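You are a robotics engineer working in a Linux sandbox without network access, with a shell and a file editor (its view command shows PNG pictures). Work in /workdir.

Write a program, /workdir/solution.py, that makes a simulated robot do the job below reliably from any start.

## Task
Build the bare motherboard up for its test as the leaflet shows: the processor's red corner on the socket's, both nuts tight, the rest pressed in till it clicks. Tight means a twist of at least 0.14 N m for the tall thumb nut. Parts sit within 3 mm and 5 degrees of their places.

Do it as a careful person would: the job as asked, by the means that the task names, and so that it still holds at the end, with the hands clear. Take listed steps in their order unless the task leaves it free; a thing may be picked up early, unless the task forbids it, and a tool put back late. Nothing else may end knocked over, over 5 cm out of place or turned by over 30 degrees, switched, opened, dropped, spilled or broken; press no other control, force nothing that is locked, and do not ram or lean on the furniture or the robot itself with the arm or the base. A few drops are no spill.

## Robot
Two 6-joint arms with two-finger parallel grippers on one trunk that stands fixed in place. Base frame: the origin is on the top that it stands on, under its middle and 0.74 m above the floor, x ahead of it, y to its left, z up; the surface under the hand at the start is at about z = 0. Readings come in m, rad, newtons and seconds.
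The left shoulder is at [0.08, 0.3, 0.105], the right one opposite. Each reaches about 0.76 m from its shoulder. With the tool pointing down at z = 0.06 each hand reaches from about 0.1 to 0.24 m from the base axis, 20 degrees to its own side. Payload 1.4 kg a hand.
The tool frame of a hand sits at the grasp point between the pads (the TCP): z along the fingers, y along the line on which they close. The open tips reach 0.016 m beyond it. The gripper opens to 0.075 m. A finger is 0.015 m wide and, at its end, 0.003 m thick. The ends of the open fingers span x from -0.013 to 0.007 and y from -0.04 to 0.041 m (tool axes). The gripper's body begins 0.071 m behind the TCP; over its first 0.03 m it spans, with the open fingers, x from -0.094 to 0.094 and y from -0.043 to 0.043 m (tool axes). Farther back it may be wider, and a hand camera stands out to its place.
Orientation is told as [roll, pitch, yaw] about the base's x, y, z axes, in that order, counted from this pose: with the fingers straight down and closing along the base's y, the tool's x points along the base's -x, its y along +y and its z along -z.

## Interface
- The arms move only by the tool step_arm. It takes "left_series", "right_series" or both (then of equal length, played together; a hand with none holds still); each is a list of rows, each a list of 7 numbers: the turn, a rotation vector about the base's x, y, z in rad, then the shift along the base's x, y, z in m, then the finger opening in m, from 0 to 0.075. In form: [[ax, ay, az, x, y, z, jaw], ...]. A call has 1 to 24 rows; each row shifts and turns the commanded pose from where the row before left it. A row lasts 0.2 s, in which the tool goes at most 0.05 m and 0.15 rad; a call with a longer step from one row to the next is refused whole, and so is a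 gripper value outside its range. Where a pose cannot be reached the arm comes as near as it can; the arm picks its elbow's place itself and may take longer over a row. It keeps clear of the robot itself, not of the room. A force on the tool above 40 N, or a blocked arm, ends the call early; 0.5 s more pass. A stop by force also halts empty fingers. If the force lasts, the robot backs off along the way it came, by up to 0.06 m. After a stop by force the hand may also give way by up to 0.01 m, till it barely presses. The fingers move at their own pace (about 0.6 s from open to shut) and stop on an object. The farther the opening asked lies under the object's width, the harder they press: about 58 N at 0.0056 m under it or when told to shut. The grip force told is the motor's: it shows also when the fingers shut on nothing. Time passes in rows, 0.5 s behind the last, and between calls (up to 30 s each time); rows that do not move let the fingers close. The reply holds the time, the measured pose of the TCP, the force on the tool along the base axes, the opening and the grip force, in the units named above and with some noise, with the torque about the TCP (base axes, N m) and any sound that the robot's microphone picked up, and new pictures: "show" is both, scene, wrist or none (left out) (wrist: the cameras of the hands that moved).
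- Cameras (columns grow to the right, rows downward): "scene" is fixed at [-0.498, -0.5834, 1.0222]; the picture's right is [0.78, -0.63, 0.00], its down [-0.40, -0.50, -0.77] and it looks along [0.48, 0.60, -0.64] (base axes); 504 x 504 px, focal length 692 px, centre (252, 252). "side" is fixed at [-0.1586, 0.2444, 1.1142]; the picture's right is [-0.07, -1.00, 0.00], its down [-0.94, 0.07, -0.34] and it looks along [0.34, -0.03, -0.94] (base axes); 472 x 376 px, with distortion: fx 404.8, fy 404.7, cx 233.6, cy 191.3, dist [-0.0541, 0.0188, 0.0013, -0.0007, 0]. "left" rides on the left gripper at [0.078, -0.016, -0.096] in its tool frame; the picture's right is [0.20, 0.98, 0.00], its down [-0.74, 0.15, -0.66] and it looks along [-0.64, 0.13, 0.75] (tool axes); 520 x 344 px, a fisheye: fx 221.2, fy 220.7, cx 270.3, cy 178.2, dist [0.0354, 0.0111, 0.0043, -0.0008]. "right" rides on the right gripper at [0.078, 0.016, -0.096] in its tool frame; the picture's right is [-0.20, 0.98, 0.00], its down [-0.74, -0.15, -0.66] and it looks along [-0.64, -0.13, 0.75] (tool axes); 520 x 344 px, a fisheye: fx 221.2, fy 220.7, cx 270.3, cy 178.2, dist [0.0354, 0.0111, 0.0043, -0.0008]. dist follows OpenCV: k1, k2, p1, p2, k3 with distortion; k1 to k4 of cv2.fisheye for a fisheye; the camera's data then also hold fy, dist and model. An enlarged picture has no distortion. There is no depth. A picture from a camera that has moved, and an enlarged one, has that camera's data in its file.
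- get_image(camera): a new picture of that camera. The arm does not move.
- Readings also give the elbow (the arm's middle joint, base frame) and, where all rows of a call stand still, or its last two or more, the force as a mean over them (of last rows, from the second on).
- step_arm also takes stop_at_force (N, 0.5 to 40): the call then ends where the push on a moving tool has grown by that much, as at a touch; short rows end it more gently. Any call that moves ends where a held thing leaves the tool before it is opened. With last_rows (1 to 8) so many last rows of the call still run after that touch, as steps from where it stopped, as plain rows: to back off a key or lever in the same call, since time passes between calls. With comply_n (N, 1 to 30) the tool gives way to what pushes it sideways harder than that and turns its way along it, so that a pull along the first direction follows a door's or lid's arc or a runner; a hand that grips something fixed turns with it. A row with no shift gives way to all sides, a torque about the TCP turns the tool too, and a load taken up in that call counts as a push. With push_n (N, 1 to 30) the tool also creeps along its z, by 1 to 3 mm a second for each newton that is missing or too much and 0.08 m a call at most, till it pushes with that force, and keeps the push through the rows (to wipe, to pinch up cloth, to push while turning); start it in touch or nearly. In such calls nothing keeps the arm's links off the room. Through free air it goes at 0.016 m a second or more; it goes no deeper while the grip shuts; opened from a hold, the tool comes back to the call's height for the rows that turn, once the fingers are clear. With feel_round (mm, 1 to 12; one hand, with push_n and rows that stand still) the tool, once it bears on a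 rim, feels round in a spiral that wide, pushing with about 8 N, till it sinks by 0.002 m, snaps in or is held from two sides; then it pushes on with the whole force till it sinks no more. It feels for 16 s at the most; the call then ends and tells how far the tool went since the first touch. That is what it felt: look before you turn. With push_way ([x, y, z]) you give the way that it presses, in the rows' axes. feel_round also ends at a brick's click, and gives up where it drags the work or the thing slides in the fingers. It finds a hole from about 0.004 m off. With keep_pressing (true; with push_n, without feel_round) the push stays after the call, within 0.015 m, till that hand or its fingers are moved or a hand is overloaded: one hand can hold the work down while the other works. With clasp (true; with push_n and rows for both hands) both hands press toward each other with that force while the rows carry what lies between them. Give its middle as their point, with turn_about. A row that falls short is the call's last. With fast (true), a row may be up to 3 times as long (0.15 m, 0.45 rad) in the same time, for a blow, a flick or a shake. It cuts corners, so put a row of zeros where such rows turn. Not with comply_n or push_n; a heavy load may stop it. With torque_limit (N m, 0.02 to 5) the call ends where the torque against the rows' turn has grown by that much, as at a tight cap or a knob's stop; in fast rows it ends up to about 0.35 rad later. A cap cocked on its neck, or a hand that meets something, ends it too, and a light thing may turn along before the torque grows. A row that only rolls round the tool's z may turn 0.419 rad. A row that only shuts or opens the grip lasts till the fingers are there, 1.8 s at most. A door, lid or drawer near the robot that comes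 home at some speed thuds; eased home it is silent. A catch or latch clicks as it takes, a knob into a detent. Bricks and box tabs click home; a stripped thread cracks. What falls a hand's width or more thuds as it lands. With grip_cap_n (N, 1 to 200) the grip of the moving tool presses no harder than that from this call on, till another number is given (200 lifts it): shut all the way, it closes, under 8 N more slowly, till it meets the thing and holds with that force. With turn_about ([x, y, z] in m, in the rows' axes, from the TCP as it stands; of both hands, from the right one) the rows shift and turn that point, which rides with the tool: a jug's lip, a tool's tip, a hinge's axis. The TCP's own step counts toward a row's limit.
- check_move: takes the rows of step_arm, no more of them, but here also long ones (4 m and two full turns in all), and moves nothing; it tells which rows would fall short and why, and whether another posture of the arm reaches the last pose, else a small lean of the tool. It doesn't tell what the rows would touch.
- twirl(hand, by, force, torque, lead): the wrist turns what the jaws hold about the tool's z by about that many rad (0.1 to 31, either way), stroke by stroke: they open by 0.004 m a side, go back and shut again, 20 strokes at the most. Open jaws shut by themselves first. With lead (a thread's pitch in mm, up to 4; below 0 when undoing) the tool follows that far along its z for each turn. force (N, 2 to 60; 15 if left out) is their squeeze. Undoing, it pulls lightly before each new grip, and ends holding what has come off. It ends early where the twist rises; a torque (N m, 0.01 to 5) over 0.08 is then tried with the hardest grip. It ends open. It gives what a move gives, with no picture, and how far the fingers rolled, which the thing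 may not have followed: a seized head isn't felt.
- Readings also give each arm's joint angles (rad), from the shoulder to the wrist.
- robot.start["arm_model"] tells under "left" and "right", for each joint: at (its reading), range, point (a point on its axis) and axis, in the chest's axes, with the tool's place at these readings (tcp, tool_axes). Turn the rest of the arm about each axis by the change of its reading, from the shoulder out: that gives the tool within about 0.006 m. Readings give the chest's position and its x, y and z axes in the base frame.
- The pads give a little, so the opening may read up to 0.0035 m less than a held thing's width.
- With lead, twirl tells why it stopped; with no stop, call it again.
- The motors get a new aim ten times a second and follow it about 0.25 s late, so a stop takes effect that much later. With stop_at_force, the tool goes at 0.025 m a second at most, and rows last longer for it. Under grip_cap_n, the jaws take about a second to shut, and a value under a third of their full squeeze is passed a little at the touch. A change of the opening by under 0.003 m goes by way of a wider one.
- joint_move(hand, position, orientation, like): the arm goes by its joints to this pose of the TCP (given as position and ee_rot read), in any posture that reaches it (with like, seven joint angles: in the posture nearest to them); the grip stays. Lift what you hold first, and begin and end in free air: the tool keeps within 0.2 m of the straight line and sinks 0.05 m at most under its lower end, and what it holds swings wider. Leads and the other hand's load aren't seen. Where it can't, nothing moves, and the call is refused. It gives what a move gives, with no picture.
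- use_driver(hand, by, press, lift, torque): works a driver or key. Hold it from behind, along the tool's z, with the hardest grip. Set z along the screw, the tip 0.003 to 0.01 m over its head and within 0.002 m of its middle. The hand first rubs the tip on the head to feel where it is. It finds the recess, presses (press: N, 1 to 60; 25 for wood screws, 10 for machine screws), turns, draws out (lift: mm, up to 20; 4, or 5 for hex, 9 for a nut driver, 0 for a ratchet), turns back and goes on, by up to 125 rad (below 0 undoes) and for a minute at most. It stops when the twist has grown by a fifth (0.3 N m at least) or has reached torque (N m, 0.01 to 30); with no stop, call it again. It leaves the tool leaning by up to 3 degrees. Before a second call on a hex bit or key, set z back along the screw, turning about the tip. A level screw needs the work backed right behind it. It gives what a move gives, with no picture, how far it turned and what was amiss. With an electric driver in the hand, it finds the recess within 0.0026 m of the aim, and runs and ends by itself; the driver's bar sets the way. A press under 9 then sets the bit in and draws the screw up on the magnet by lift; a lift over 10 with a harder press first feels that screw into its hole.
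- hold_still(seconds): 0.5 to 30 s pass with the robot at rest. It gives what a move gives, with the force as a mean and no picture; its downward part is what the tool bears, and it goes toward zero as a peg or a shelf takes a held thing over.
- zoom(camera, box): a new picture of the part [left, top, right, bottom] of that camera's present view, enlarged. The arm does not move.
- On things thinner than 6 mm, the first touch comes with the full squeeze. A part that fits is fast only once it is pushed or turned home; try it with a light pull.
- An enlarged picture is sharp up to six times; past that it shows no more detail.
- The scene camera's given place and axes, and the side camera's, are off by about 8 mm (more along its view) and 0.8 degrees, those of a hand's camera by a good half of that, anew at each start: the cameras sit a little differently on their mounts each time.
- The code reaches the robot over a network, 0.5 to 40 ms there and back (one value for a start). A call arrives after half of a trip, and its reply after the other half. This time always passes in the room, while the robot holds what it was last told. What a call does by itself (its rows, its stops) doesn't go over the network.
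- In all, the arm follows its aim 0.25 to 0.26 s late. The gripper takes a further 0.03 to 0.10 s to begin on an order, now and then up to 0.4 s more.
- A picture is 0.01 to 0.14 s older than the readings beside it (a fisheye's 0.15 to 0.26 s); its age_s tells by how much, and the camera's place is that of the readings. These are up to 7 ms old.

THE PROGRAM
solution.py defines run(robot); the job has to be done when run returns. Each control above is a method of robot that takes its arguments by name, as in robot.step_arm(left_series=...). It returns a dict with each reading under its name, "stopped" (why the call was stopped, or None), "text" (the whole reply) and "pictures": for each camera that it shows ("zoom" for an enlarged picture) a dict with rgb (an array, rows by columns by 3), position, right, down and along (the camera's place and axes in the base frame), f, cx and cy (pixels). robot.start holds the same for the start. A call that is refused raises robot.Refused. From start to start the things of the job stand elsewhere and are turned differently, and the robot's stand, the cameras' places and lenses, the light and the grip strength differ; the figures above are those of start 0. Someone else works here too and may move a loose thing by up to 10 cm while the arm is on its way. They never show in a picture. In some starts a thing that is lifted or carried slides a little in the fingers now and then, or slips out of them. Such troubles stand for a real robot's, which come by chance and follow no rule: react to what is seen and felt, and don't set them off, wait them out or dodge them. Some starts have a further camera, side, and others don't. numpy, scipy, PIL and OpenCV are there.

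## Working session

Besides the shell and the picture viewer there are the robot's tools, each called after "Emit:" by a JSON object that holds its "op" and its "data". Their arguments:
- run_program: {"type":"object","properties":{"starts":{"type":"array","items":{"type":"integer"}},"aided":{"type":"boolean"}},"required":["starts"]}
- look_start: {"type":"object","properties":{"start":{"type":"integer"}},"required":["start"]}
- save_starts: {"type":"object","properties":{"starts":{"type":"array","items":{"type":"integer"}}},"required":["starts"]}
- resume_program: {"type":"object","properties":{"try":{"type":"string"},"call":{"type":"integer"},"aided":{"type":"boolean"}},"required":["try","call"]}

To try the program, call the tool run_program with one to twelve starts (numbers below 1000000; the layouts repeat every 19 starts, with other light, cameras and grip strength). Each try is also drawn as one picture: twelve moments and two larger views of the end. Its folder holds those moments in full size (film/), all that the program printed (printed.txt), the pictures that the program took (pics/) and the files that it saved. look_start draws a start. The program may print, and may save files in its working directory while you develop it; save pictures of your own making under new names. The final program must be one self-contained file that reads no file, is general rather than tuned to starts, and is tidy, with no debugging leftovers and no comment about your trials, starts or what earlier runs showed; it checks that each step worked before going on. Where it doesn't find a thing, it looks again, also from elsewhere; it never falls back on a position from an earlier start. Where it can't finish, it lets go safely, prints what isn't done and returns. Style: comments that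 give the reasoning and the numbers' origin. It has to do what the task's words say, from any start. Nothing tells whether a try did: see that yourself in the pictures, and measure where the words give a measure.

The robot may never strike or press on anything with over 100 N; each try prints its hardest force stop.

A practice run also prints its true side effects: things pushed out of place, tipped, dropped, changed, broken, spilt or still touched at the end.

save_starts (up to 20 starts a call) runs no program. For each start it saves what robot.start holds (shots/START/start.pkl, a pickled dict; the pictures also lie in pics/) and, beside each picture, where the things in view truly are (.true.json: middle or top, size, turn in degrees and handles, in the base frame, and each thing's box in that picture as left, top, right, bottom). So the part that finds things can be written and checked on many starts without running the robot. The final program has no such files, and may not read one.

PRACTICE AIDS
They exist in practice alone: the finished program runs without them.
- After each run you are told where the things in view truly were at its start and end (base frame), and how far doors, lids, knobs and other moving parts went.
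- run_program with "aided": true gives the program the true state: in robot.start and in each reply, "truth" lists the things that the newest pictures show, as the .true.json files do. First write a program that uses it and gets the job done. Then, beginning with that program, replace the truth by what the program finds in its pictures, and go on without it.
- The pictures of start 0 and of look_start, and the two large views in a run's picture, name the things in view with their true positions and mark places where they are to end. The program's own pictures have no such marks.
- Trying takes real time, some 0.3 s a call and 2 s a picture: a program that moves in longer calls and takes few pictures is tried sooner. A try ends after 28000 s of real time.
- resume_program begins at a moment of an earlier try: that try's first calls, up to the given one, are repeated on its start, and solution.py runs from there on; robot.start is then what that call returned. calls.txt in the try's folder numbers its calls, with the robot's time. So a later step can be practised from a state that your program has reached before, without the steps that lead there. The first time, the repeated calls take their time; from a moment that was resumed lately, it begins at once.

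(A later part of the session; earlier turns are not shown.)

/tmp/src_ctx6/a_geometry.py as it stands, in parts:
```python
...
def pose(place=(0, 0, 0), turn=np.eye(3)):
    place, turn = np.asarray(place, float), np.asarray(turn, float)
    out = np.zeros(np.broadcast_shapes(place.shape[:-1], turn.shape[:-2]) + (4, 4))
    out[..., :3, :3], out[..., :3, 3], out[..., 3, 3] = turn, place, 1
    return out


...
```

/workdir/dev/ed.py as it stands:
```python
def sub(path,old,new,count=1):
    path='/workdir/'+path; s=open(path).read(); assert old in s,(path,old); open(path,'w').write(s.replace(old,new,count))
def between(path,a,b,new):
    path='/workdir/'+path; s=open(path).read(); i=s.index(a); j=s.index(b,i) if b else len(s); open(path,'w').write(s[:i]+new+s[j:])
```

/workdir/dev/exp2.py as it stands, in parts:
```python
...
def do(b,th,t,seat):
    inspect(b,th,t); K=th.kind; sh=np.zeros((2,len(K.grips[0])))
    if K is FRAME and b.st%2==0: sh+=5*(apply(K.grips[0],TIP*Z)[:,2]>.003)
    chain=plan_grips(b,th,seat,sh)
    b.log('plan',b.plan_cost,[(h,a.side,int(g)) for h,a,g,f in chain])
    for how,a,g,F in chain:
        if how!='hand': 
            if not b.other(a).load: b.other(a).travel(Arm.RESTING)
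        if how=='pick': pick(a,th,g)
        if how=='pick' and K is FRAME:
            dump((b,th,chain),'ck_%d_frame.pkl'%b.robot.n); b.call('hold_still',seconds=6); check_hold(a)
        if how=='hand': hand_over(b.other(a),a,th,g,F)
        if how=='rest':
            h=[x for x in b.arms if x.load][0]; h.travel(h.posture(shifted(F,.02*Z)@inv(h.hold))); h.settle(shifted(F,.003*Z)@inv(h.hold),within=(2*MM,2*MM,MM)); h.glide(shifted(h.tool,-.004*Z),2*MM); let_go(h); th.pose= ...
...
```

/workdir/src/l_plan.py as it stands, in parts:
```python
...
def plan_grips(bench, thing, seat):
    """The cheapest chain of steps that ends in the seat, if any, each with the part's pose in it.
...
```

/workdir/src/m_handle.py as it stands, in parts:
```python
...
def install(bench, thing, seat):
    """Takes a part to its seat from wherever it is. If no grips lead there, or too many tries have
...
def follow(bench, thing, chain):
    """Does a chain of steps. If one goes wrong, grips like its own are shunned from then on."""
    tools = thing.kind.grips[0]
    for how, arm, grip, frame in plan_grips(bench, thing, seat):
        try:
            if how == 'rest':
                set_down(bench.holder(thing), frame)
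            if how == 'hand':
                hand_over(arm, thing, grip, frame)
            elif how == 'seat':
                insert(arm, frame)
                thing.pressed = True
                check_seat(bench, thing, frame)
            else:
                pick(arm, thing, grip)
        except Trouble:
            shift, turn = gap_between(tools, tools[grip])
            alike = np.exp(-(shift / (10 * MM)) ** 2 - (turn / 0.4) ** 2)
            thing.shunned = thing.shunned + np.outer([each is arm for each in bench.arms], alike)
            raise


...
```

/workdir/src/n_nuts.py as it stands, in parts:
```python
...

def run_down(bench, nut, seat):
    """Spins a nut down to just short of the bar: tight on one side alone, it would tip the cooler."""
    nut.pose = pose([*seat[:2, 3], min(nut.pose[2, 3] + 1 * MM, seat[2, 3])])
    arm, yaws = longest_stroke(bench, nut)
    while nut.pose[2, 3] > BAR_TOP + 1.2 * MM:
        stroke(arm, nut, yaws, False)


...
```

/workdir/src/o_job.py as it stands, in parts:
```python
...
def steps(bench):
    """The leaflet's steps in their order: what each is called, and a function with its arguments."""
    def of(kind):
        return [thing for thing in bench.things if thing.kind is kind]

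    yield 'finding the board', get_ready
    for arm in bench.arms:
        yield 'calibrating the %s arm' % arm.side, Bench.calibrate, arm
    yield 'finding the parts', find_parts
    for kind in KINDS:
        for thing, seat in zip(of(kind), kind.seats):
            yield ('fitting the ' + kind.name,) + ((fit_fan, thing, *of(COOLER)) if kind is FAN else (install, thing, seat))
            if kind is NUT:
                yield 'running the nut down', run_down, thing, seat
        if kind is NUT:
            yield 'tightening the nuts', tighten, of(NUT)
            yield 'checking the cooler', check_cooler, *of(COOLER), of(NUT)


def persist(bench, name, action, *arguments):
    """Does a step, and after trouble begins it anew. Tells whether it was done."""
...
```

```bash
cd /workdir/dev; python3 - <<'E'
from ed import *
sub('src/m_handle.py','in plan_grips(bench, thing, seat):','in chain:')
sub('src/n_nuts.py','''def run_down(bench, nut, seat):
    """Spins a nut down to just short of the bar: tight on one side alone, it would tip the cooler."""
    nut.pose = pose([*seat[:2, 3], min(nut.pose[2, 3] + 1 * MM, seat[2, 3])])
''','''def start_nut(bench, nut, seat):
    """Sets a nut on its stud, which then tells its place better than any picture."""
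    install(bench, nut, seat)
    nut.pose = seat.copy()


def run_down(bench, nut):
    """Spins a nut down to just short of the bar: tight on one side alone, it would tip the cooler."""
''')
between('src/o_job.py',"            yield ('fitting the ' + kind.name,)","        if kind is NUT:\n            yield 'tight","""            if kind is NUT:
                yield 'setting a nut on', start_nut, thing, seat
                yield 'running the nut down', run_down, thing
            elif kind is FAN:
                yield 'fitting the fan', fit_fan, thing, *of(COOLER)
            else:
                yield 'fitting the ' + kind.name, install, thing, seat
""")
E
python3 tfake.py 13 2>&1 | tail -5;  grep -E "TROUBLE|FAILED|CRASH|END|rough|lay" /tmp/f_start13/log.txt | cut -c1-150| head; cat exp4.py | cut -c1-220; ls ../runs/014_start33 ../runs/014_start33/v | head -30 | tr '\n' ' '
```

```text
fitting the network card: the fingers did not shut on it
fitting the network card: the fingers did not shut on it
fitting the network card: the fingers did not shut on it
FAILED fitting the network card
clear: there is no room to put it down
#91 t115 c4 TROUBLE fitting the long heat sink the fingers did not shut on it
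#108 t141 c5 TROUBLE fitting the long heat sink the fingers did not shut on it
#124 t162 c5 TROUBLE fitting the long heat sink the fingers did not shut on it
#141 t186 c6 TROUBLE fitting the long heat sink the fingers did not shut on it
#151 t202 c9 rough 1.32 left 175 5.0 13.5 [ 0.   0.7  0.  -1.   0.  -0.5  0.1] 0.2
#159 t213 c11 lay 0.32 [-59.6 405.4   0. ] 0.0
#177 t238 c15 TROUBLE fitting the long heat sink the fingers did not shut on it
#194 t255 c16 TROUBLE fitting the long heat sink the fingers did not shut on it
#211 t275 c16 TROUBLE fitting the long heat sink the fingers did not shut on it
#227 t295 c17 TROUBLE fitting the long heat sink the fingers did not shut on it
import os; os.environ['OMP_NUM_THREADS']='1'
from rec import *
from m_handle import *
def mapping(robot,b,a):
    rng=np.random.default_rng(len(a.side)); L=a.linkage; out=[]
    b.arms[1].slide(shifted(b.arms[1].aim,.03*Z))
    for x in b.arms: x.follow([Arm.RESTING])
    q0=L.solve(a.aim)[0]; t0=time.time()
    while len(out)<N and time.time()-t0<600:
        ang=rng.uniform(-1.5,1.5); r=rng.uniform(.03,.16); mast=rng.random()<.25
        p=np.r_[(np.zeros(2) if mast else L.foot[:2])+r*np.array([np.cos(ang),np.sin(ang)]),rng.uniform(.02,.15)]
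        T=pose(p,rot(rng.normal(size=3)*[.35,.35,0])@rot(Z*rng.uniform(-3.2,3.2))@np.diag([-1.,1,-1])); q,ok=L.solve(T)
        if not ok or L.room(q)<.03: continue
        jaw=rng.choice([.02,.06]); n=1
        Ts=np.concatenate([[a.aim],L.tool(np.linspace(q0,q,5)[1:])])
        rows=[[*map(float,s),float(jaw)] for s in step_between(Ts[:-1],Ts[1:])]
        try: r=robot._r.check_move(**{a.side+'_series':rows})
        except robot.Refused as e: continue
        out.append((q,jaw,r['text'].split('\ntruth')[0][:400]))
    pickle.dump((a.side,out),open('map.pkl','wb'))
N=1500
def run(robot):
    st=int(os.getcwd().split('start')[-1].split('_')[0]); robot=Rec(robot); b=Bench(robot); b.log=robot.log; L,R=b.arms; pics=[]
    if st in (11,13): return mapping(robot,b,b.arms[st==13])
    def pic(tag):
        b.wait(); im=cv2.resize(robot.zoom(camera='right',box=[120,30,400,310])['pictures']['zoom']['rgb'],(260,260)); cv2.putText(im,tag,(2,250),0,.6,(255,255,0),2); pics.append(im)
        b.log(tag,R.read[:3,3]/MM,robot.last['right_force'],[np.array(t['centre'])/MM for t in getattr(robot,'truth',[]) if 'shirt' in t['name']]); cv2.imwrite('strip.png',np.hstack(pics)[...,::-1])
    A=R.aim; tip=pose((0,-.039,0)); o=.075
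    def at(turn,shift): return nudged(A@tip,np.r_[turn,shift])@inv(tip)
    def shake(row,n=4):
        row=np.array(row,float); b.call('step_arm',right_series=[[*map(float,s*row),o] for s in (1,-1)*n],fast=True)
    if st==4:
        R.slide(at([0,-.5,0],[-.04,0,.19]),.04); pic('19')
        R.slide(at([0,-.75,0],[-.04,0,.27]),.04); pic('27')
        R.slide(at([0,-1,0],[-.04,0,.35]),.04); pic('35')
        shake([0,0,0,0,0,-.1]); pic('shake')
        R.slide(at([0,-.3,0],[0,0,.08]),.03); pic('back')
    if st==14:
        R.slide(at([0,-.4,0],[0,0,.13]),.04); shake([0,0,0,0,0,-.1]); pic('z')
        shake([0,0,0,0,.07,0]); pic('y'); shake([0,0,0,-.07,0,0]); pic('x'); shake([0,0,.44,0,0,0]); pic('roll')
    if st==15:
        R.slide(at([0,0,0],[0,0,.045]),.04); R.slide(at([0,0,1.8],[-.03,0,.045]),.04); pic('tw+')
        R.slide(at([0,0,0],[-.03,0,.045]),.04); R.slide(at([0,0,-1.8],[-.03,0,.045]),.04); pic('tw-'); R.slide(at([0,0,0],[0,0,.045]),.04); R.slide(at([0,-.4,0],[0,0,.13]),.04); pic('up')
        for k in range(2): R.set_jaw(0); R.set_jaw(o)
        pic('shut')
    if st==23:
        R.slide(at([0,-1.3,0],[0.03,0,.02]),.04); R.slide(at([0,-1.3,0],[0.03,0,.14]),.04); pic('y-')
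        R.slide(at([0,-1.3,0],[-.1,0,.14]),.04); pic('back'); R.slide(at([0,0,0],[0,0,.04]),.04)
        R.slide(at([0,.5,0],[-.06,0,.02]),.04); R.slide(at([0,0,0],[.07,0,.02]),.04);  pic('y+')
    if st==34:
        R.slide(at([1.1,0,0],[0,0,.03]),.04); R.slide(at([1.1,0,0],[0,0,.14]),.04); pic('x+'); R.slide(at([0,0,0],[0,0,.04]),.04)
        R.slide(at([-1.1,0,0],[0,0,.03]),.04); R.slide(at([-1.1,0,0],[0,0,.14]),.04); pic('x-'); R.slide(at([0,0,0],[0,0,.04]),.04)
        R.slide(at([0,0,0],[0,0,-.075]),.03); R.slide(at([0,-.4,0],[0,0,.13]),.04); pic('dip')
    if st==33:
        R.slide(at([0,-.4,0],[0,0,.12]),.04); p=apply(R.read,np.array([0,-.039,.016]))+[-.02,.005,-.035]; d=p-L.linkage.foot
        Ts=pose(p,rot(Z*np.arctan2(d[1],d[0]))@rot(np.outer(-np.arange(.6,1.7,.05),Y))@np.diag([-1.,1,-1])); q,ok=L.linkage.solve(Ts); k=np.argmax(ok*L.linkage.room(q)); T=Ts[k]; b.log(k,q[k],ok[k],L.linkage.room(q[k]))
        L.follow([Arm.RESTING,np.r_[q[k,0],Arm.RESTING[1:3],.5,0,0],L.linkage.solve(backed(T,.15))[0]]); L.slide(T,.03); pic('at'); L.set_jaw(0)
        for k in range(5):
            try: R.slide(nudged(R.aim,[0,-.06,0,0,0,.025]),.0125)
            except Trouble as e: b.log(e); pic('stop'); break
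            pic('pull%d'%k)
        L.slide(shifted(L.aim,-.08*Z),.03); L.set_jaw(o); L.slide(backed(shifted(L.aim,.05*Z),.15),.03); pic('end')
../runs/014_start33: calls.txt film film.png log.txt pics printed.txt replies.pkl solution.py strip.png v  ../runs/014_start33/v: 
```

```bash
cd /workdir; ls; ls src dev; wc -l src/*.py; cat solution.py; cat dev/main.py
```

```text
dev
pics
runs
shots
solution.py
src
start0
dev:
__pycache__
board0.pkl
board1.pkl
cal_board.py
cal_board2.py
cal_finger.py
cal_parts.py
cal_station.py
calchk.pkl
calchk.py
calml.py
collect.py
collect2.py
collect3.py
colours.pkl
colours.py
colours2.py
data.py
drift.py
ed.py
evshow.py
exp1.py
exp2.py
exp3.py
exp4.py
fake.py
fit0.py
hand1.py
intr.py
js.py
kin.pkl
kinfit.py
kinfit2.py
kinx.pkl
lg.sh
main.py
mapchk.py
matz.py
mkviews.py
mont.py
mv.py
nutlag.py
pcal.py
poses004.pkl
poses004.py
poses005.pkl
poses005.py
rec.py
rect1.py
rect2.py
rect3.py
rect4.py
replay.py
rp.py
sfm.pkl
sfm.py
show.py
show_truth.py
sum.sh
t_kin.py
tf.sh
tfake.py
tfind.py
tplan.py
tposes.py
tr.py
trough.py
v1.py
views0.pkl
views1.pkl
views10.pkl
views11.pkl
views12.pkl
views13.pkl
views17.pkl
views2.pkl
views3.pkl
views5.pkl
views6.pkl
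views7.pkl
views8.pkl
why.py

src:
__pycache__
a_geometry.py
b_kinematics.py
c_shapes.py
d_station.py
e_hand.py
f_parts.py
g_calibration.py
h_edges.py
i_search.py
j_arm.py
k_bench.py
l_plan.py
m_handle.py
n_nuts.py
o_job.py
   118 src/a_geometry.py
    90 src/b_kinematics.py
   194 src/c_shapes.py
    76 src/d_station.py
    86 src/e_hand.py
   168 src/f_parts.py
    94 src/g_calibration.py
   141 src/h_edges.py
   275 src/i_search.py
   323 src/j_arm.py
   229 src/k_bench.py
   243 src/l_plan.py
   267 src/m_handle.py
    89 src/n_nuts.py
    88 src/o_job.py
  2481 total
import sys; sys.path.insert(0,'/workdir/dev')
import main
def run(robot): main.run(robot)
"""dev harness: the job with logging, checkpoints, and going on after a failed step"""
import os; os.environ['OMP_NUM_THREADS']='1'
from rec import *
import o_job
from o_job import *
from pcal import board_at
np.set_printoptions(precision=1,suppress=True,linewidth=250)
SKIP_STEPS=()
class Skip(BaseException): pass
class Enough(BaseException): pass
def go(robot,b,first=0,last=99):
    for k,step in enumerate(list(steps(b))):
        if not first<=k<=last or k in SKIP_STEPS: continue
        dump(b,'ck_%d_%d.pkl'%(k,robot.n)); b.log('STEP',k,step[0])
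        robot.step_t=robot.t
        try: ok=persist(b,*step)
        except Skip: ok=False
        if not ok:
            b.log('FAILED',step[0]); print('FAILED',step[0]); persist(b,'clear',clear_hands)
            if k<4: return
    robot.step_t=robot.t; persist(b,'clear',clear_hands); b.log('END')
def run(robot,resume=None,last=99,wall=3600,step_s=600):
    st=int(os.getcwd().split('start')[-1].split('_')[0]); robot=Rec(robot); robot.origin=board_at(st%19); first=0
    o_job.print=lambda *a:None
    def watch():
        if time.time()-robot.t0>wall: raise Enough()
    robot.watch=watch; real=o_job.recover
    def limited(b):
        real(b)
        if robot.t-robot.step_t>step_s: robot.step_t=robot.t; raise Skip()
    o_job.recover=limited
    try:
        if resume:
            b=undump(resume,robot); first=int(resume.split('ck_')[1].split('_')[0])
            for x in b.arms: x.note(robot.start)
            robot.start=dict(robot.start,pictures={x.side:x.lens for x in b.arms})
        else: b=Bench(robot)
        go(robot,b,first,last)
    except Enough: robot.log('FAILED wall time'); print('FAILED wall time')
    except Exception: robot.log('CRASH',traceback.format_exc()); raise
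```

```bash
cd /workdir/src; cat a_geometry.py b_kinematics.py c_shapes.py d_station.py
```

```text
import itertools
import re

import cv2
import numpy as np
from scipy.spatial.transform import Rotation

MM = 1e-3
DEG = np.pi / 180
X, Y, Z = np.eye(3)


# ---------------------------------------------------------------------------------------------
# Geometry. A pose is a 4 x 4 matrix; most functions also take stacks of them.
# ---------------------------------------------------------------------------------------------

def norm(v):
    return np.linalg.norm(v, axis=-1)


def unit(v):
    v = np.asarray(v, float)
    return v / np.maximum(norm(v), 1e-12)[..., None]


def dot(a, b):
    return np.einsum('...i,...i->...', a, b)


def wrap(angle):
    return (angle + np.pi) % (2 * np.pi) - np.pi


def rot(vector):
    """Rotation matrices of rotation vectors."""
    vector = np.array(vector, float)
    return Rotation.from_rotvec(vector.reshape(-1, 3)).as_matrix().reshape(vector.shape + (3,))


def rotvec(matrix):
    """Rotation vectors of rotation matrices or poses."""
    matrix = np.array(matrix[..., :3, :3])
    return Rotation.from_matrix(matrix.reshape(-1, 3, 3)).as_rotvec().reshape(matrix.shape[:-1])


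def pose(place=(0, 0, 0), turn=np.eye(3)):
    place, turn = np.asarray(place, float), np.asarray(turn, float)
    out = np.zeros(np.broadcast_shapes(place.shape[:-1], turn.shape[:-2]) + (4, 4))
    out[..., :3, :3], out[..., :3, 3], out[..., 3, 3] = turn, place, 1
    return out


def turned(vector):
    return pose(turn=rot(vector))


def inv(frame):
    back = np.swapaxes(frame[..., :3, :3], -1, -2)
    return pose(-np.einsum('...ij,...j->...i', back, frame[..., :3, 3]), back)


def apply(frame, points):
    """Points (n x 3, or a single one) given in a frame, in the axes that the frame is given in."""
    points = np.asarray(points)
    if points.ndim == 1:
        return frame[..., :3, :3] @ points + frame[..., :3, 3]
    return points @ np.swapaxes(frame[..., :3, :3], -1, -2) + frame[..., None, :3, 3]


def shifted(frame, by):
    return pose(frame[..., :3, 3] + by, frame[..., :3, :3])


def nudged(frame, step):
    """The pose turned about its own origin by step[:3] and shifted by step[3:], in outer axes."""
    step = np.asarray(step, float)
    return pose(frame[..., :3, 3] + step[..., 3:], rot(step[..., :3]) @ frame[..., :3, :3])


def step_between(start, end):
    """The step that nudges one pose into another: also the form of a row of step_arm."""
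    turn = rotvec(end[..., :3, :3] @ np.swapaxes(start[..., :3, :3], -1, -2))
    return np.concatenate([turn, end[..., :3, 3] - start[..., :3, 3]], axis=-1)


def gap_between(a, b):
    """Distance and angle between poses."""
    step = step_between(a, b)
    return norm(step[..., 3:]), norm(step[..., :3])


def facing(z):
    """Axes whose z points this way."""
    z = unit(z)
    x = unit(np.cross(z, np.eye(3)[np.argmin(np.abs(z), -1)]))
    return np.stack([x, np.cross(z, x), z], -1)


def around(points, reach):
    """Points that lie this far from the given ones along each axis."""
    return (np.reshape(points, (-1, 1, 3)) + reach * np.r_[np.eye(3), -np.eye(3)]).reshape(-1, 3)


def whitener(covariance):
    return np.linalg.inv(np.linalg.cholesky(covariance))


def spread(turn, shift):
    """A covariance of a pose from the spreads of its turn and of its shift."""
    return np.diag(np.r_[turn * np.ones(3), shift * np.ones(3)] ** 2)


def carried(covariance, lever=np.zeros(3), turn=np.eye(3)):
    """A pose's covariance as it is for a point at this lever from its origin, in turned axes."""
    change = np.eye(6)
    change[3:, :3] = np.cross(lever, np.eye(3))
    change = np.kron(np.eye(2), turn) @ change
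    return change @ covariance @ change.T
from a_geometry import *


# ---------------------------------------------------------------------------------------------
# Kinematics
# ---------------------------------------------------------------------------------------------

class Linkage:
    """One arm: a yaw joint, three pitch joints in an upright plane, a side swing and a roll.

    All lengths, signs and ranges are taken from the robot's own arm model. Postures are six
    angles with the same signs for both arms; zero swing means fingers in the arm's plane."""

    JOINTS = [0, 1, 3, 4, 5, 6]  # the third of the seven reported joints does not move

    def __init__(self, model, chest):
        points = np.array(model['point'])[self.JOINTS] + chest
        axes = np.array(model['axis'])[self.JOINTS]
        tool = pose(np.array(model['tcp']) + chest, np.array(model['tool_axes']).T)
        wrist = points[4] + axes[4] * dot(points[5] - points[4], axes[4])
        self.foot = np.array([*points[0, :2], points[1, 2]])
        self.reach_out = norm(points[1] - self.foot)
        self.lengths = norm(np.diff([points[1], points[2], points[3], wrist], axis=0))
        self.wrist = apply(inv(tool), wrist) * [1, 0, 1]
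        here = self.solve(tool)[0]
        self.signs = np.sign(dot(self.chain(here)[2], axes))
        self.zero = np.array(model['at'])[self.JOINTS] - self.signs * here
        ends = (np.array(model['range'])[self.JOINTS].T - self.zero) * self.signs
        self.low, self.high = ends.min(0), ends.max(0)
        # A straight elbow and a swing of a right angle are singular, so they count as ends too.
        self.low[2], self.low[4], self.high[4] = 0.25, -1.4, 1.4

    def chain(self, q):
        """Tool pose, and a point on and the direction of each joint's axis."""
        q = np.asarray(q, float)
        out = np.stack([np.cos(q[..., 0]), np.sin(q[..., 0]), 0 * q[..., 0]], -1)
        side = np.cross(Z, out)
        points = [self.foot + 0 * out, self.foot + self.reach_out * out]
        pitches = np.cumsum(q[..., 1:4], axis=-1)
        for k, length in enumerate(self.lengths):
            link = np.sin(pitches[..., k, None]) * out + np.cos(pitches[..., k, None]) * Z
            points.append(points[-1] + length * link)
        swing_axis = np.cross(side, link)
        swing, roll = q[..., 4, None], q[..., 5, None]
        z = np.cos(swing) * link - np.sin(swing) * side
        x = np.cos(roll) * swing_axis + np.sin(roll) * np.cross(z, swing_axis)
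        turn = np.stack([x, np.cross(z, x), z], -1)
        tool = pose(points[-1] - turn @ self.wrist, turn)
        axes = [Z + 0 * out, side, side, side, swing_axis, z]
        return tool, np.stack(points + [points[-1]], -2), np.stack(axes, -2)

    def tool(self, q):
        return self.chain(q)[0]

    def skeleton(self, q):
        """The tool's pose, and shoulder, elbow, the forearm's two ends and the swing motor's."""
        tool, points, axes = self.chain(q)
        shoulder, elbow, pitch, wrist = (points[..., k, :] for k in (1, 2, 3, 4))
        crook = elbow + 0.06 * np.cross(unit(pitch - elbow), axes[..., 2, :])
        return tool, np.stack([shoulder, elbow, crook, pitch, wrist - 0.065 * axes[..., 4, :], wrist], -2)

    def solve(self, tool):
        """The elbow-up posture of a tool pose, with the wrist outward, and whether there is one."""
        wrist = apply(tool, self.wrist) - self.foot
        yaw = np.arctan2(wrist[..., 1], wrist[..., 0])
        out = unit(wrist * [1, 1, 0])
        side = np.cross(Z, out)
        x, z = tool[..., :3, 0], tool[..., :3, 2]
        upper, fore, last = self.lengths
        swing_axis = unit(np.cross(side, z))
        link = np.cross(swing_axis, side)
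        span = wrist - last * link - self.reach_out * out
        cosine = (dot(span, span) - upper ** 2 - fore ** 2) / (2 * upper * fore)
        elbow = np.arccos(np.clip(cosine, -1, 1))
        shoulder = (np.arctan2(dot(span, out), span[..., 2])
                    - np.arctan2(fore * np.sin(elbow), upper + fore * np.cos(elbow)))
        pitch = wrap(np.arctan2(dot(link, out), link[..., 2]) - shoulder - elbow)
        swing = np.arctan2(-dot(z, side), dot(z, link))
        roll = np.arctan2(dot(x, np.cross(z, swing_axis)), dot(x, swing_axis))
        return np.stack([yaw, shoulder, elbow, pitch, swing, roll], -1), np.abs(cosine) < 1

    def room(self, q):
        """How far the joint nearest to its end is from it."""
        return np.minimum(q - self.low, self.high - q).min(-1)


def read_pose(reading, side):
    """The tool pose in a reply; its angles count from fingers down, closing along y."""
    turn = Rotation.from_euler('xyz', reading[side + '_ee_rot']).as_matrix()
    return pose(reading[side + '_position'], turn @ np.diag([-1.0, 1, -1]))
from b_kinematics import *
from scipy.spatial import ConvexHull


# ---------------------------------------------------------------------------------------------
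# Shapes: everything is built of convex solids. Sizes are given in mm and kept in m.
# ---------------------------------------------------------------------------------------------

COLOURS = ['mat', 'table', 'black', 'white', 'metal', 'red', 'gold', 'purple', 'green', 'blue',
           'other']
OTHER = COLOURS.index('other')


class Solid:
    """The convex hull of some corners. A fillet rounds its edges; `share` of them are looked for."""

    def __init__(self, corners, colour, fillet=0.0, share=1.0):
        self.corners = np.array(corners, float) * MM
        self.colour, self.fillet, self.share = COLOURS.index(colour), fillet * MM, share
        self.hull = ConvexHull(self.corners)
        self.planes = np.unique(self.hull.equations.round(9), axis=0)

    def edges(self):
        """Each edge's two ends and the normals of its two faces."""
        normals = self.hull.equations[:, :3]
        for face, others in enumerate(self.hull.neighbors):
            for k, other in enumerate(others):
                if face < other and normals[face] @ normals[other] < 0.9999:
                    ends = np.delete(self.hull.simplices[face], k)
                    yield self.corners[ends], normals[[face, other]]


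def box(x0, x1, y0, y1, z0, z1, colour, **more):
    return [Solid(list(itertools.product((x0, x1), (y0, y1), (z0, z1))), colour, **more)]


def block(x, y, length, width, z0, z1, colour, **more):
    return box(x - length / 2, x + length / 2, y - width / 2, y + width / 2, z0, z1, colour, **more)


def prism(outline, z0, z1, colour, **more):
    return [Solid([(x, y, z) for x, y in outline for z in (z0, z1)], colour, **more)]


def rod(x, y, diameter, z0, z1, colour, **more):
    angles = np.arange(20) * np.pi / 10
    ring = diameter / 2 * 1.008 * np.c_[np.cos(angles), np.sin(angles)]  # as large as the circle
    return prism(ring + [x, y], z0, z1, colour, **more)


def rim(x, y, length, width, wall, z0, z1, colour):
    """Four walls round an open rectangle of this outer size."""
    walls = []
    for way in (-1, 1):
        walls += block(x + way * (length - wall) / 2, y, wall, width, z0, z1, colour)
        walls += block(x, y + way * (width - wall) / 2, length - 2 * wall, wall, z0, z1, colour)
    return walls


class Shape:
    """A rigid set of solids, with points along its edges at the given spacing (mm)."""

    def __init__(self, solids, spacing=1.0):
        self.solids = solids
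        self.corners = np.concatenate([s.corners for s in solids])
        self.lows = np.array([s.corners.min(0) for s in solids], np.float32)
        self.highs = np.array([s.corners.max(0) for s in solids], np.float32)
        self.middle = (self.corners.min(0) + self.corners.max(0)) / 2
        self.half = self.corners.max(0) - self.middle
        self.radius = norm(self.corners - self.middle).max()
        self.colours = np.array([s.colour for s in solids])
        self.planes = np.tile([0, 0, 0, -1.0], (len(solids), max(len(s.planes) for s in solids), 1))
        for k, solid in enumerate(solids):
            self.planes[k, :len(solid.planes)] = solid.planes
        self.sample_edges(spacing * MM)

    def colour_at(self, points):
        """The colour of the solid that each point lies in, or -1 in the open."""
        found = np.full(len(points), -1)
        for solid, low, high in zip(self.solids, self.lows, self.highs):
            near = np.flatnonzero(((points > low) & (points < high)).all(1))
            inside = (points[near] @ solid.planes[:, :3].T + solid.planes[:, 3] < 0).all(1)
            found[near[inside]] = solid.colour
        return found

    def sample_edges(self, spacing):
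        rows = []
        for k, solid in enumerate(self.solids):
            for (a, b), normals in solid.edges():
                length = norm(b - a) - 2 * solid.fillet
                count = int(solid.share * length / spacing + 0.8)
                along = solid.fillet + (np.arange(count)[:, None] + 0.5) / max(count, 1) * length
                rest = np.r_[unit(b - a), normals.ravel(), solid.fillet, k]
                rows.append(np.c_[a + along * unit(b - a), np.tile(rest, (len(along), 1))])
        rows = np.random.default_rng(0).permutation(np.concatenate(rows))
        # An edge shows unless it is buried, or is a seam between flush solids of one colour.
        points, first, second = rows[:, :3], rows[:, 6:9], rows[:, 9:12]
        around = np.array([self.colour_at(points + 0.02 * MM * unit(a * first + b * second))
                           for a, b in ((1, 1), (1, -1), (-1, 1))])
        smooth = dot(first, second) > 0.8
        filled = (around >= 0).sum(0)
        seam = (filled == 1) & (around.max(0) == self.colours[rows[:, 13].astype(int)])
        keep = np.where(smooth, around[0] < 0, (filled < 3) & ~seam)
        rows = rows[keep]
        self.edge_points, self.edge_ways = rows[:, :3], rows[:, 3:6]
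        self.edge_normals = rows[:, 6:12].reshape(-1, 2, 3)
        self.edge_fillets, self.edge_solids = rows[:, 12], rows[:, 13].astype(int)
        self.edge_rounded = smooth[keep] | (self.edge_fillets > 0)

    def cast(self, eye, rays, margin=0.0):
        """After how many of its lengths each ray from the eye (in own axes) meets the solids, grown
        by the margin, and the colour that it meets."""
        pace = (1 / (rays + 1e-12)).astype(np.float32)
        lows, highs = np.float32(self.lows - margin - eye), np.float32(self.highs + margin - eye)
        enter, leave = np.float32(0), np.float32(np.inf)
        for k in range(3):
            a, b = lows[:, k] * pace[:, k, None], highs[:, k] * pace[:, k, None]
            enter, leave = np.maximum(enter, np.minimum(a, b)), np.minimum(leave, np.maximum(a, b))
        ray, solid = np.nonzero(enter < leave)
        depth = (margin - self.planes @ np.r_[eye, 1])[solid]
        climb = dot(self.planes[solid, :, :3], rays[ray, None]) + 1e-15
        enter = np.where(climb < 0, depth / climb, 0).max(1, initial=0)
        leave = np.where(climb > 0, depth / climb, np.inf).min(1, initial=np.inf)
        hits = np.flatnonzero(enter < leave)
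        hits = hits[np.argsort(-enter[hits])]  # so that the nearest is written last
        reach, colour = np.full(len(rays), np.inf), np.full(len(rays), -1)
        reach[ray[hits]], colour[ray[hits]] = enter[hits], self.colours[solid[hits]]
        return reach, colour

    def facing_edges(self, eye):
        """The edge points that face the eye: their numbers, places and which are on an outline."""
        sight = eye - self.edge_points
        faces = (dot(self.edge_normals, sight[:, None]) > 0).sum(1)
        index = np.flatnonzero((faces == 1) | ((faces == 2) & ~self.edge_rounded))
        corner = self.edge_normals[index].sum(1)
        graze = unit(np.cross(self.edge_ways[index], sight[index]))
        graze *= np.sign(dot(graze, corner))[:, None]
        points = self.edge_points[index] + self.edge_fillets[index, None] * (graze - corner)
        return index, points, faces[index] == 1

    def gaps(self, centres, radii, most):
        """How far balls (in own axes) are from the solids, up to `most`; negative inside."""
        gaps = np.full(len(centres), most)
        near = np.flatnonzero((np.abs(centres - self.middle) - self.half).max(1) < radii + most)
        points = centres[near].astype(np.float32)
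        squares = np.float32(0)
        for k in range(3):
            out = np.maximum(self.lows[:, k] - points[:, k, None], points[:, k, None] - self.highs[:, k])
            squares = squares + np.maximum(out, 0) ** 2
        ball, solid = np.nonzero(squares < (radii[near, None] + most) ** 2)
        # The distances from a solid's bounding box and from each of its faces are all too small,
        # so the largest of them is the best.
        boxed = np.sqrt(squares[ball, solid])
        ball, planes = near[ball], self.planes[solid]
        faced = (dot(planes[..., :3], centres[ball, None]) + planes[..., 3]).max(1, initial=-1)
        np.minimum.at(gaps, ball, np.where(faced > 0, np.maximum(boxed, faced), faced) - radii[ball])
        return gaps


def clearance(centres, radii, bodies, most=10 * MM):
    """For each set of balls, its least distance from the bodies, each a (shape, pose)."""
    radii = np.broadcast_to(radii, centres.shape[:-1])
    flat, flat_radii = centres.reshape(-1, 3), radii.ravel()
    gaps = np.full(len(flat), most)
    squares = dot(flat, flat)
    for shape, frame in bodies:
        middle = apply(frame, shape.middle)
        near = np.flatnonzero(squares - flat @ (2 * middle) + middle @ middle
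                              < (shape.radius + most + flat_radii) ** 2)
        if len(near):
            local = (flat[near] - frame[:3, 3]) @ frame[:3, :3]
            gaps[near] = np.minimum(gaps[near], shape.gaps(local, flat_radii[near], most))
    return gaps.reshape(radii.shape).min(-1)


def cast(eye, rays, bodies, margin=0.0):
    """As Shape.cast, for several bodies."""
    reach, colour = np.full(len(rays), np.inf), np.full(len(rays), -1)
    ways = unit(rays)
    for shape, frame in bodies:
        middle = apply(frame, shape.middle) - eye
        near = np.flatnonzero(middle @ middle - np.maximum(ways @ middle, 0) ** 2
                              < (shape.radius + margin) ** 2)
        for first in range(0, len(near), 4000):
            some = near[first:first + 4000]
            met, paint = shape.cast(apply(inv(frame), eye), rays[some] @ frame[:3, :3], margin)
            colour[some] = np.where(met < reach[some], paint, colour[some])
            reach[some] = np.minimum(met, reach[some])
    return reach, colour


def hidden(points, eye, bodies, margin=-0.04 * MM):
    """Which points the bodies, grown by the margin, hide from the eye."""
    return cast(eye, points - eye, bodies, margin)[0] < 1
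from c_shapes import *


# ---------------------------------------------------------------------------------------------
# The test station, measured from close pictures. Its frame is the program's world frame: the
# origin is on the table under the board's middle, x points to the ports, z up.
# ---------------------------------------------------------------------------------------------

MAT_TOP, PCB_TOP = 12.0, 31.0


def board_solids():
    def on_pcb(x, y, length, width, height, colour, **more):
        return block(x, y, length, width, PCB_TOP, PCB_TOP + height, colour, **more)

    solids = block(0, 0, 202, 240, MAT_TOP, PCB_TOP - 6, 'black', fillet=2.5)
    solids += block(0, 0, 191.6, 229.6, PCB_TOP - 1, PCB_TOP, 'blue', fillet=0.4)
    solids += rim(6, -40, 44.3, 44.3, 3, PCB_TOP, PCB_TOP + 6.1, 'white')
    solids += on_pcb(6, -40, 38.3, 38.3, 3.9, 'white')
    solids += block(6, -40, 34, 34, PCB_TOP + 3.9, PCB_TOP + 4, 'gold')
    for x, y, length, width in ((55, -40, 18.5, 60.5), (-68, 86, 36.5, 36.5)):
        solids += rim(x, y, length, width, 2, PCB_TOP, PCB_TOP + 4.3, 'black')
        solids += on_pcb(x, y, length - 4, width - 4, 1.3, 'black', share=0)
    solids += on_pcb(-52, -40, 6, 138.5, 8, 'black') + on_pcb(-75, -40, 6, 138.5, 8, 'black')
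    solids += on_pcb(12, 62, 90, 7.9, 11, 'white') + on_pcb(46, 100, 27, 7.8, 10.9, 'black')
    solids += on_pcb(-18, 101, 9.8, 12.8, 8, 'red') + on_pcb(-22, 36, 9.2, 16.8, 8, 'blue')
    solids += on_pcb(-78, 50, 6.8, 14.8, 7.8, 'black') + on_pcb(-34, 84, 14.2, 14.2, 1.3, 'black')
    solids += on_pcb(10, -107.5, 52, 9, 11, 'white')
    solids += rod(28, 36, 20, PCB_TOP, PCB_TOP + 4, 'metal')
    for y, width, height, colour in ((14, 16, 15, 'metal'), (-14, 30, 12, 'blue'),
                                     (-46, 16, 16, 'metal'), (-68, 18, 16, 'metal'),
                                     (-92, 12, 15, 'white')):
        solids += on_pcb(87, y, 17, width, height, colour)
    capacitors = ([(39, -8 - 9 * k) for k in range(8)] + [(20 + 12 * k, 80) for k in range(4)]
                  + [(50, 30), (60, 30), (52, -92), (62, -92)])
    for x, y in capacitors:
        solids += rod(x, y, 6, PCB_TOP, PCB_TOP + 6, 'metal')
    for x, y in itertools.product((-88, 88), (-106, 106)):
        solids += rod(x, y, 6, PCB_TOP, PCB_TOP + 1.5, 'metal')
    for y in (4, -84):
        solids += rod(6, y, 4, PCB_TOP, PCB_TOP + 24.5, 'metal')
    return solids


def holder_solids():
    """The slots, posts, nest and pins on the mat, in which the parts may be laid out."""
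    solids = []
    for x, y, length, width, top in (
            (55.5, 290.3, 90, 7.8, 20.3), (7, 290.3, 6, 8, 42.2), (111.5, 290.3, 6, 8, 42.2),
            (85.4, 232.3, 27, 7.8, 20.3), (60.6, 232.3, 6, 8, 42.2), (108.6, 232.3, 6, 8, 42.2),
            (-4.6, 172.3, 10, 13.2, 20.3), (55.5, 172.3, 7.7, 15.2, 20.3),
            (115.3, 172.3, 9.5, 17.1, 20.3), (97, -245, 6, 139, 21.4), (139, -245, 6, 139, 21.4),
            (-115, -178, 41.4, 41.4, 24)):
        solids += block(x, y, length, width, MAT_TOP, top, 'metal')
    solids += rim(-115, -178, 41.4, 41.4, 1.3, 24, 26.8, 'metal')
    for x, y in ((-27, -165), (33, -165), (-47, -224), (-47, -312), (30, -224), (30, -312)):
        solids += rod(x, y, 4, MAT_TOP, 25, 'metal')
    return solids


BOARD = Shape(board_solids())
HOLDERS = Shape(holder_solids(), 2)
# The mat bears pale lettering, the table a rectangle of yellow tape.
MAT = Shape(box(-155, 165, -340, 340, 0, MAT_TOP - 1, 'other')
            + box(-155, 165, -340, 340, MAT_TOP - 1, MAT_TOP, 'mat')
            + box(-151, -135, -98, 98, MAT_TOP, MAT_TOP + 0.1, 'metal', share=0), 5)
TABLE = Shape(box(-360, 380, -630, 520, -50, 0, 'table') + rim(-85, 283, 524, 455, 12, 0, 0.1, 'gold'), 100)
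# What bounds the work place: the leaflet behind the mat, a wall to its left, laundry to its right.
SURROUNDINGS = Shape(
    [Solid([(x, y, z) for x, z in ((184, 0), (378, 0), (281, 268)) for y in (-222, 204)], 'other'),
     Solid([(x, y, z) for z, half, near in ((0, 140, -365), (100, 110, -400), (145, 60, -440))
            for x in (-half, half) for y in (near, -1000 - near)], 'other')]
    + box(-600, 600, 490, 590, 0, 900, 'other'), 100)
# Till a place has been seen, a part may stand there up to the graphics card's height.
UNSEEN = Shape(box(-330, 300, -480, 485, 0, 80, 'table'), 100)
STATION = [(shape, np.eye(4)) for shape in (BOARD, HOLDERS, MAT, TABLE, SURROUNDINGS)]
```

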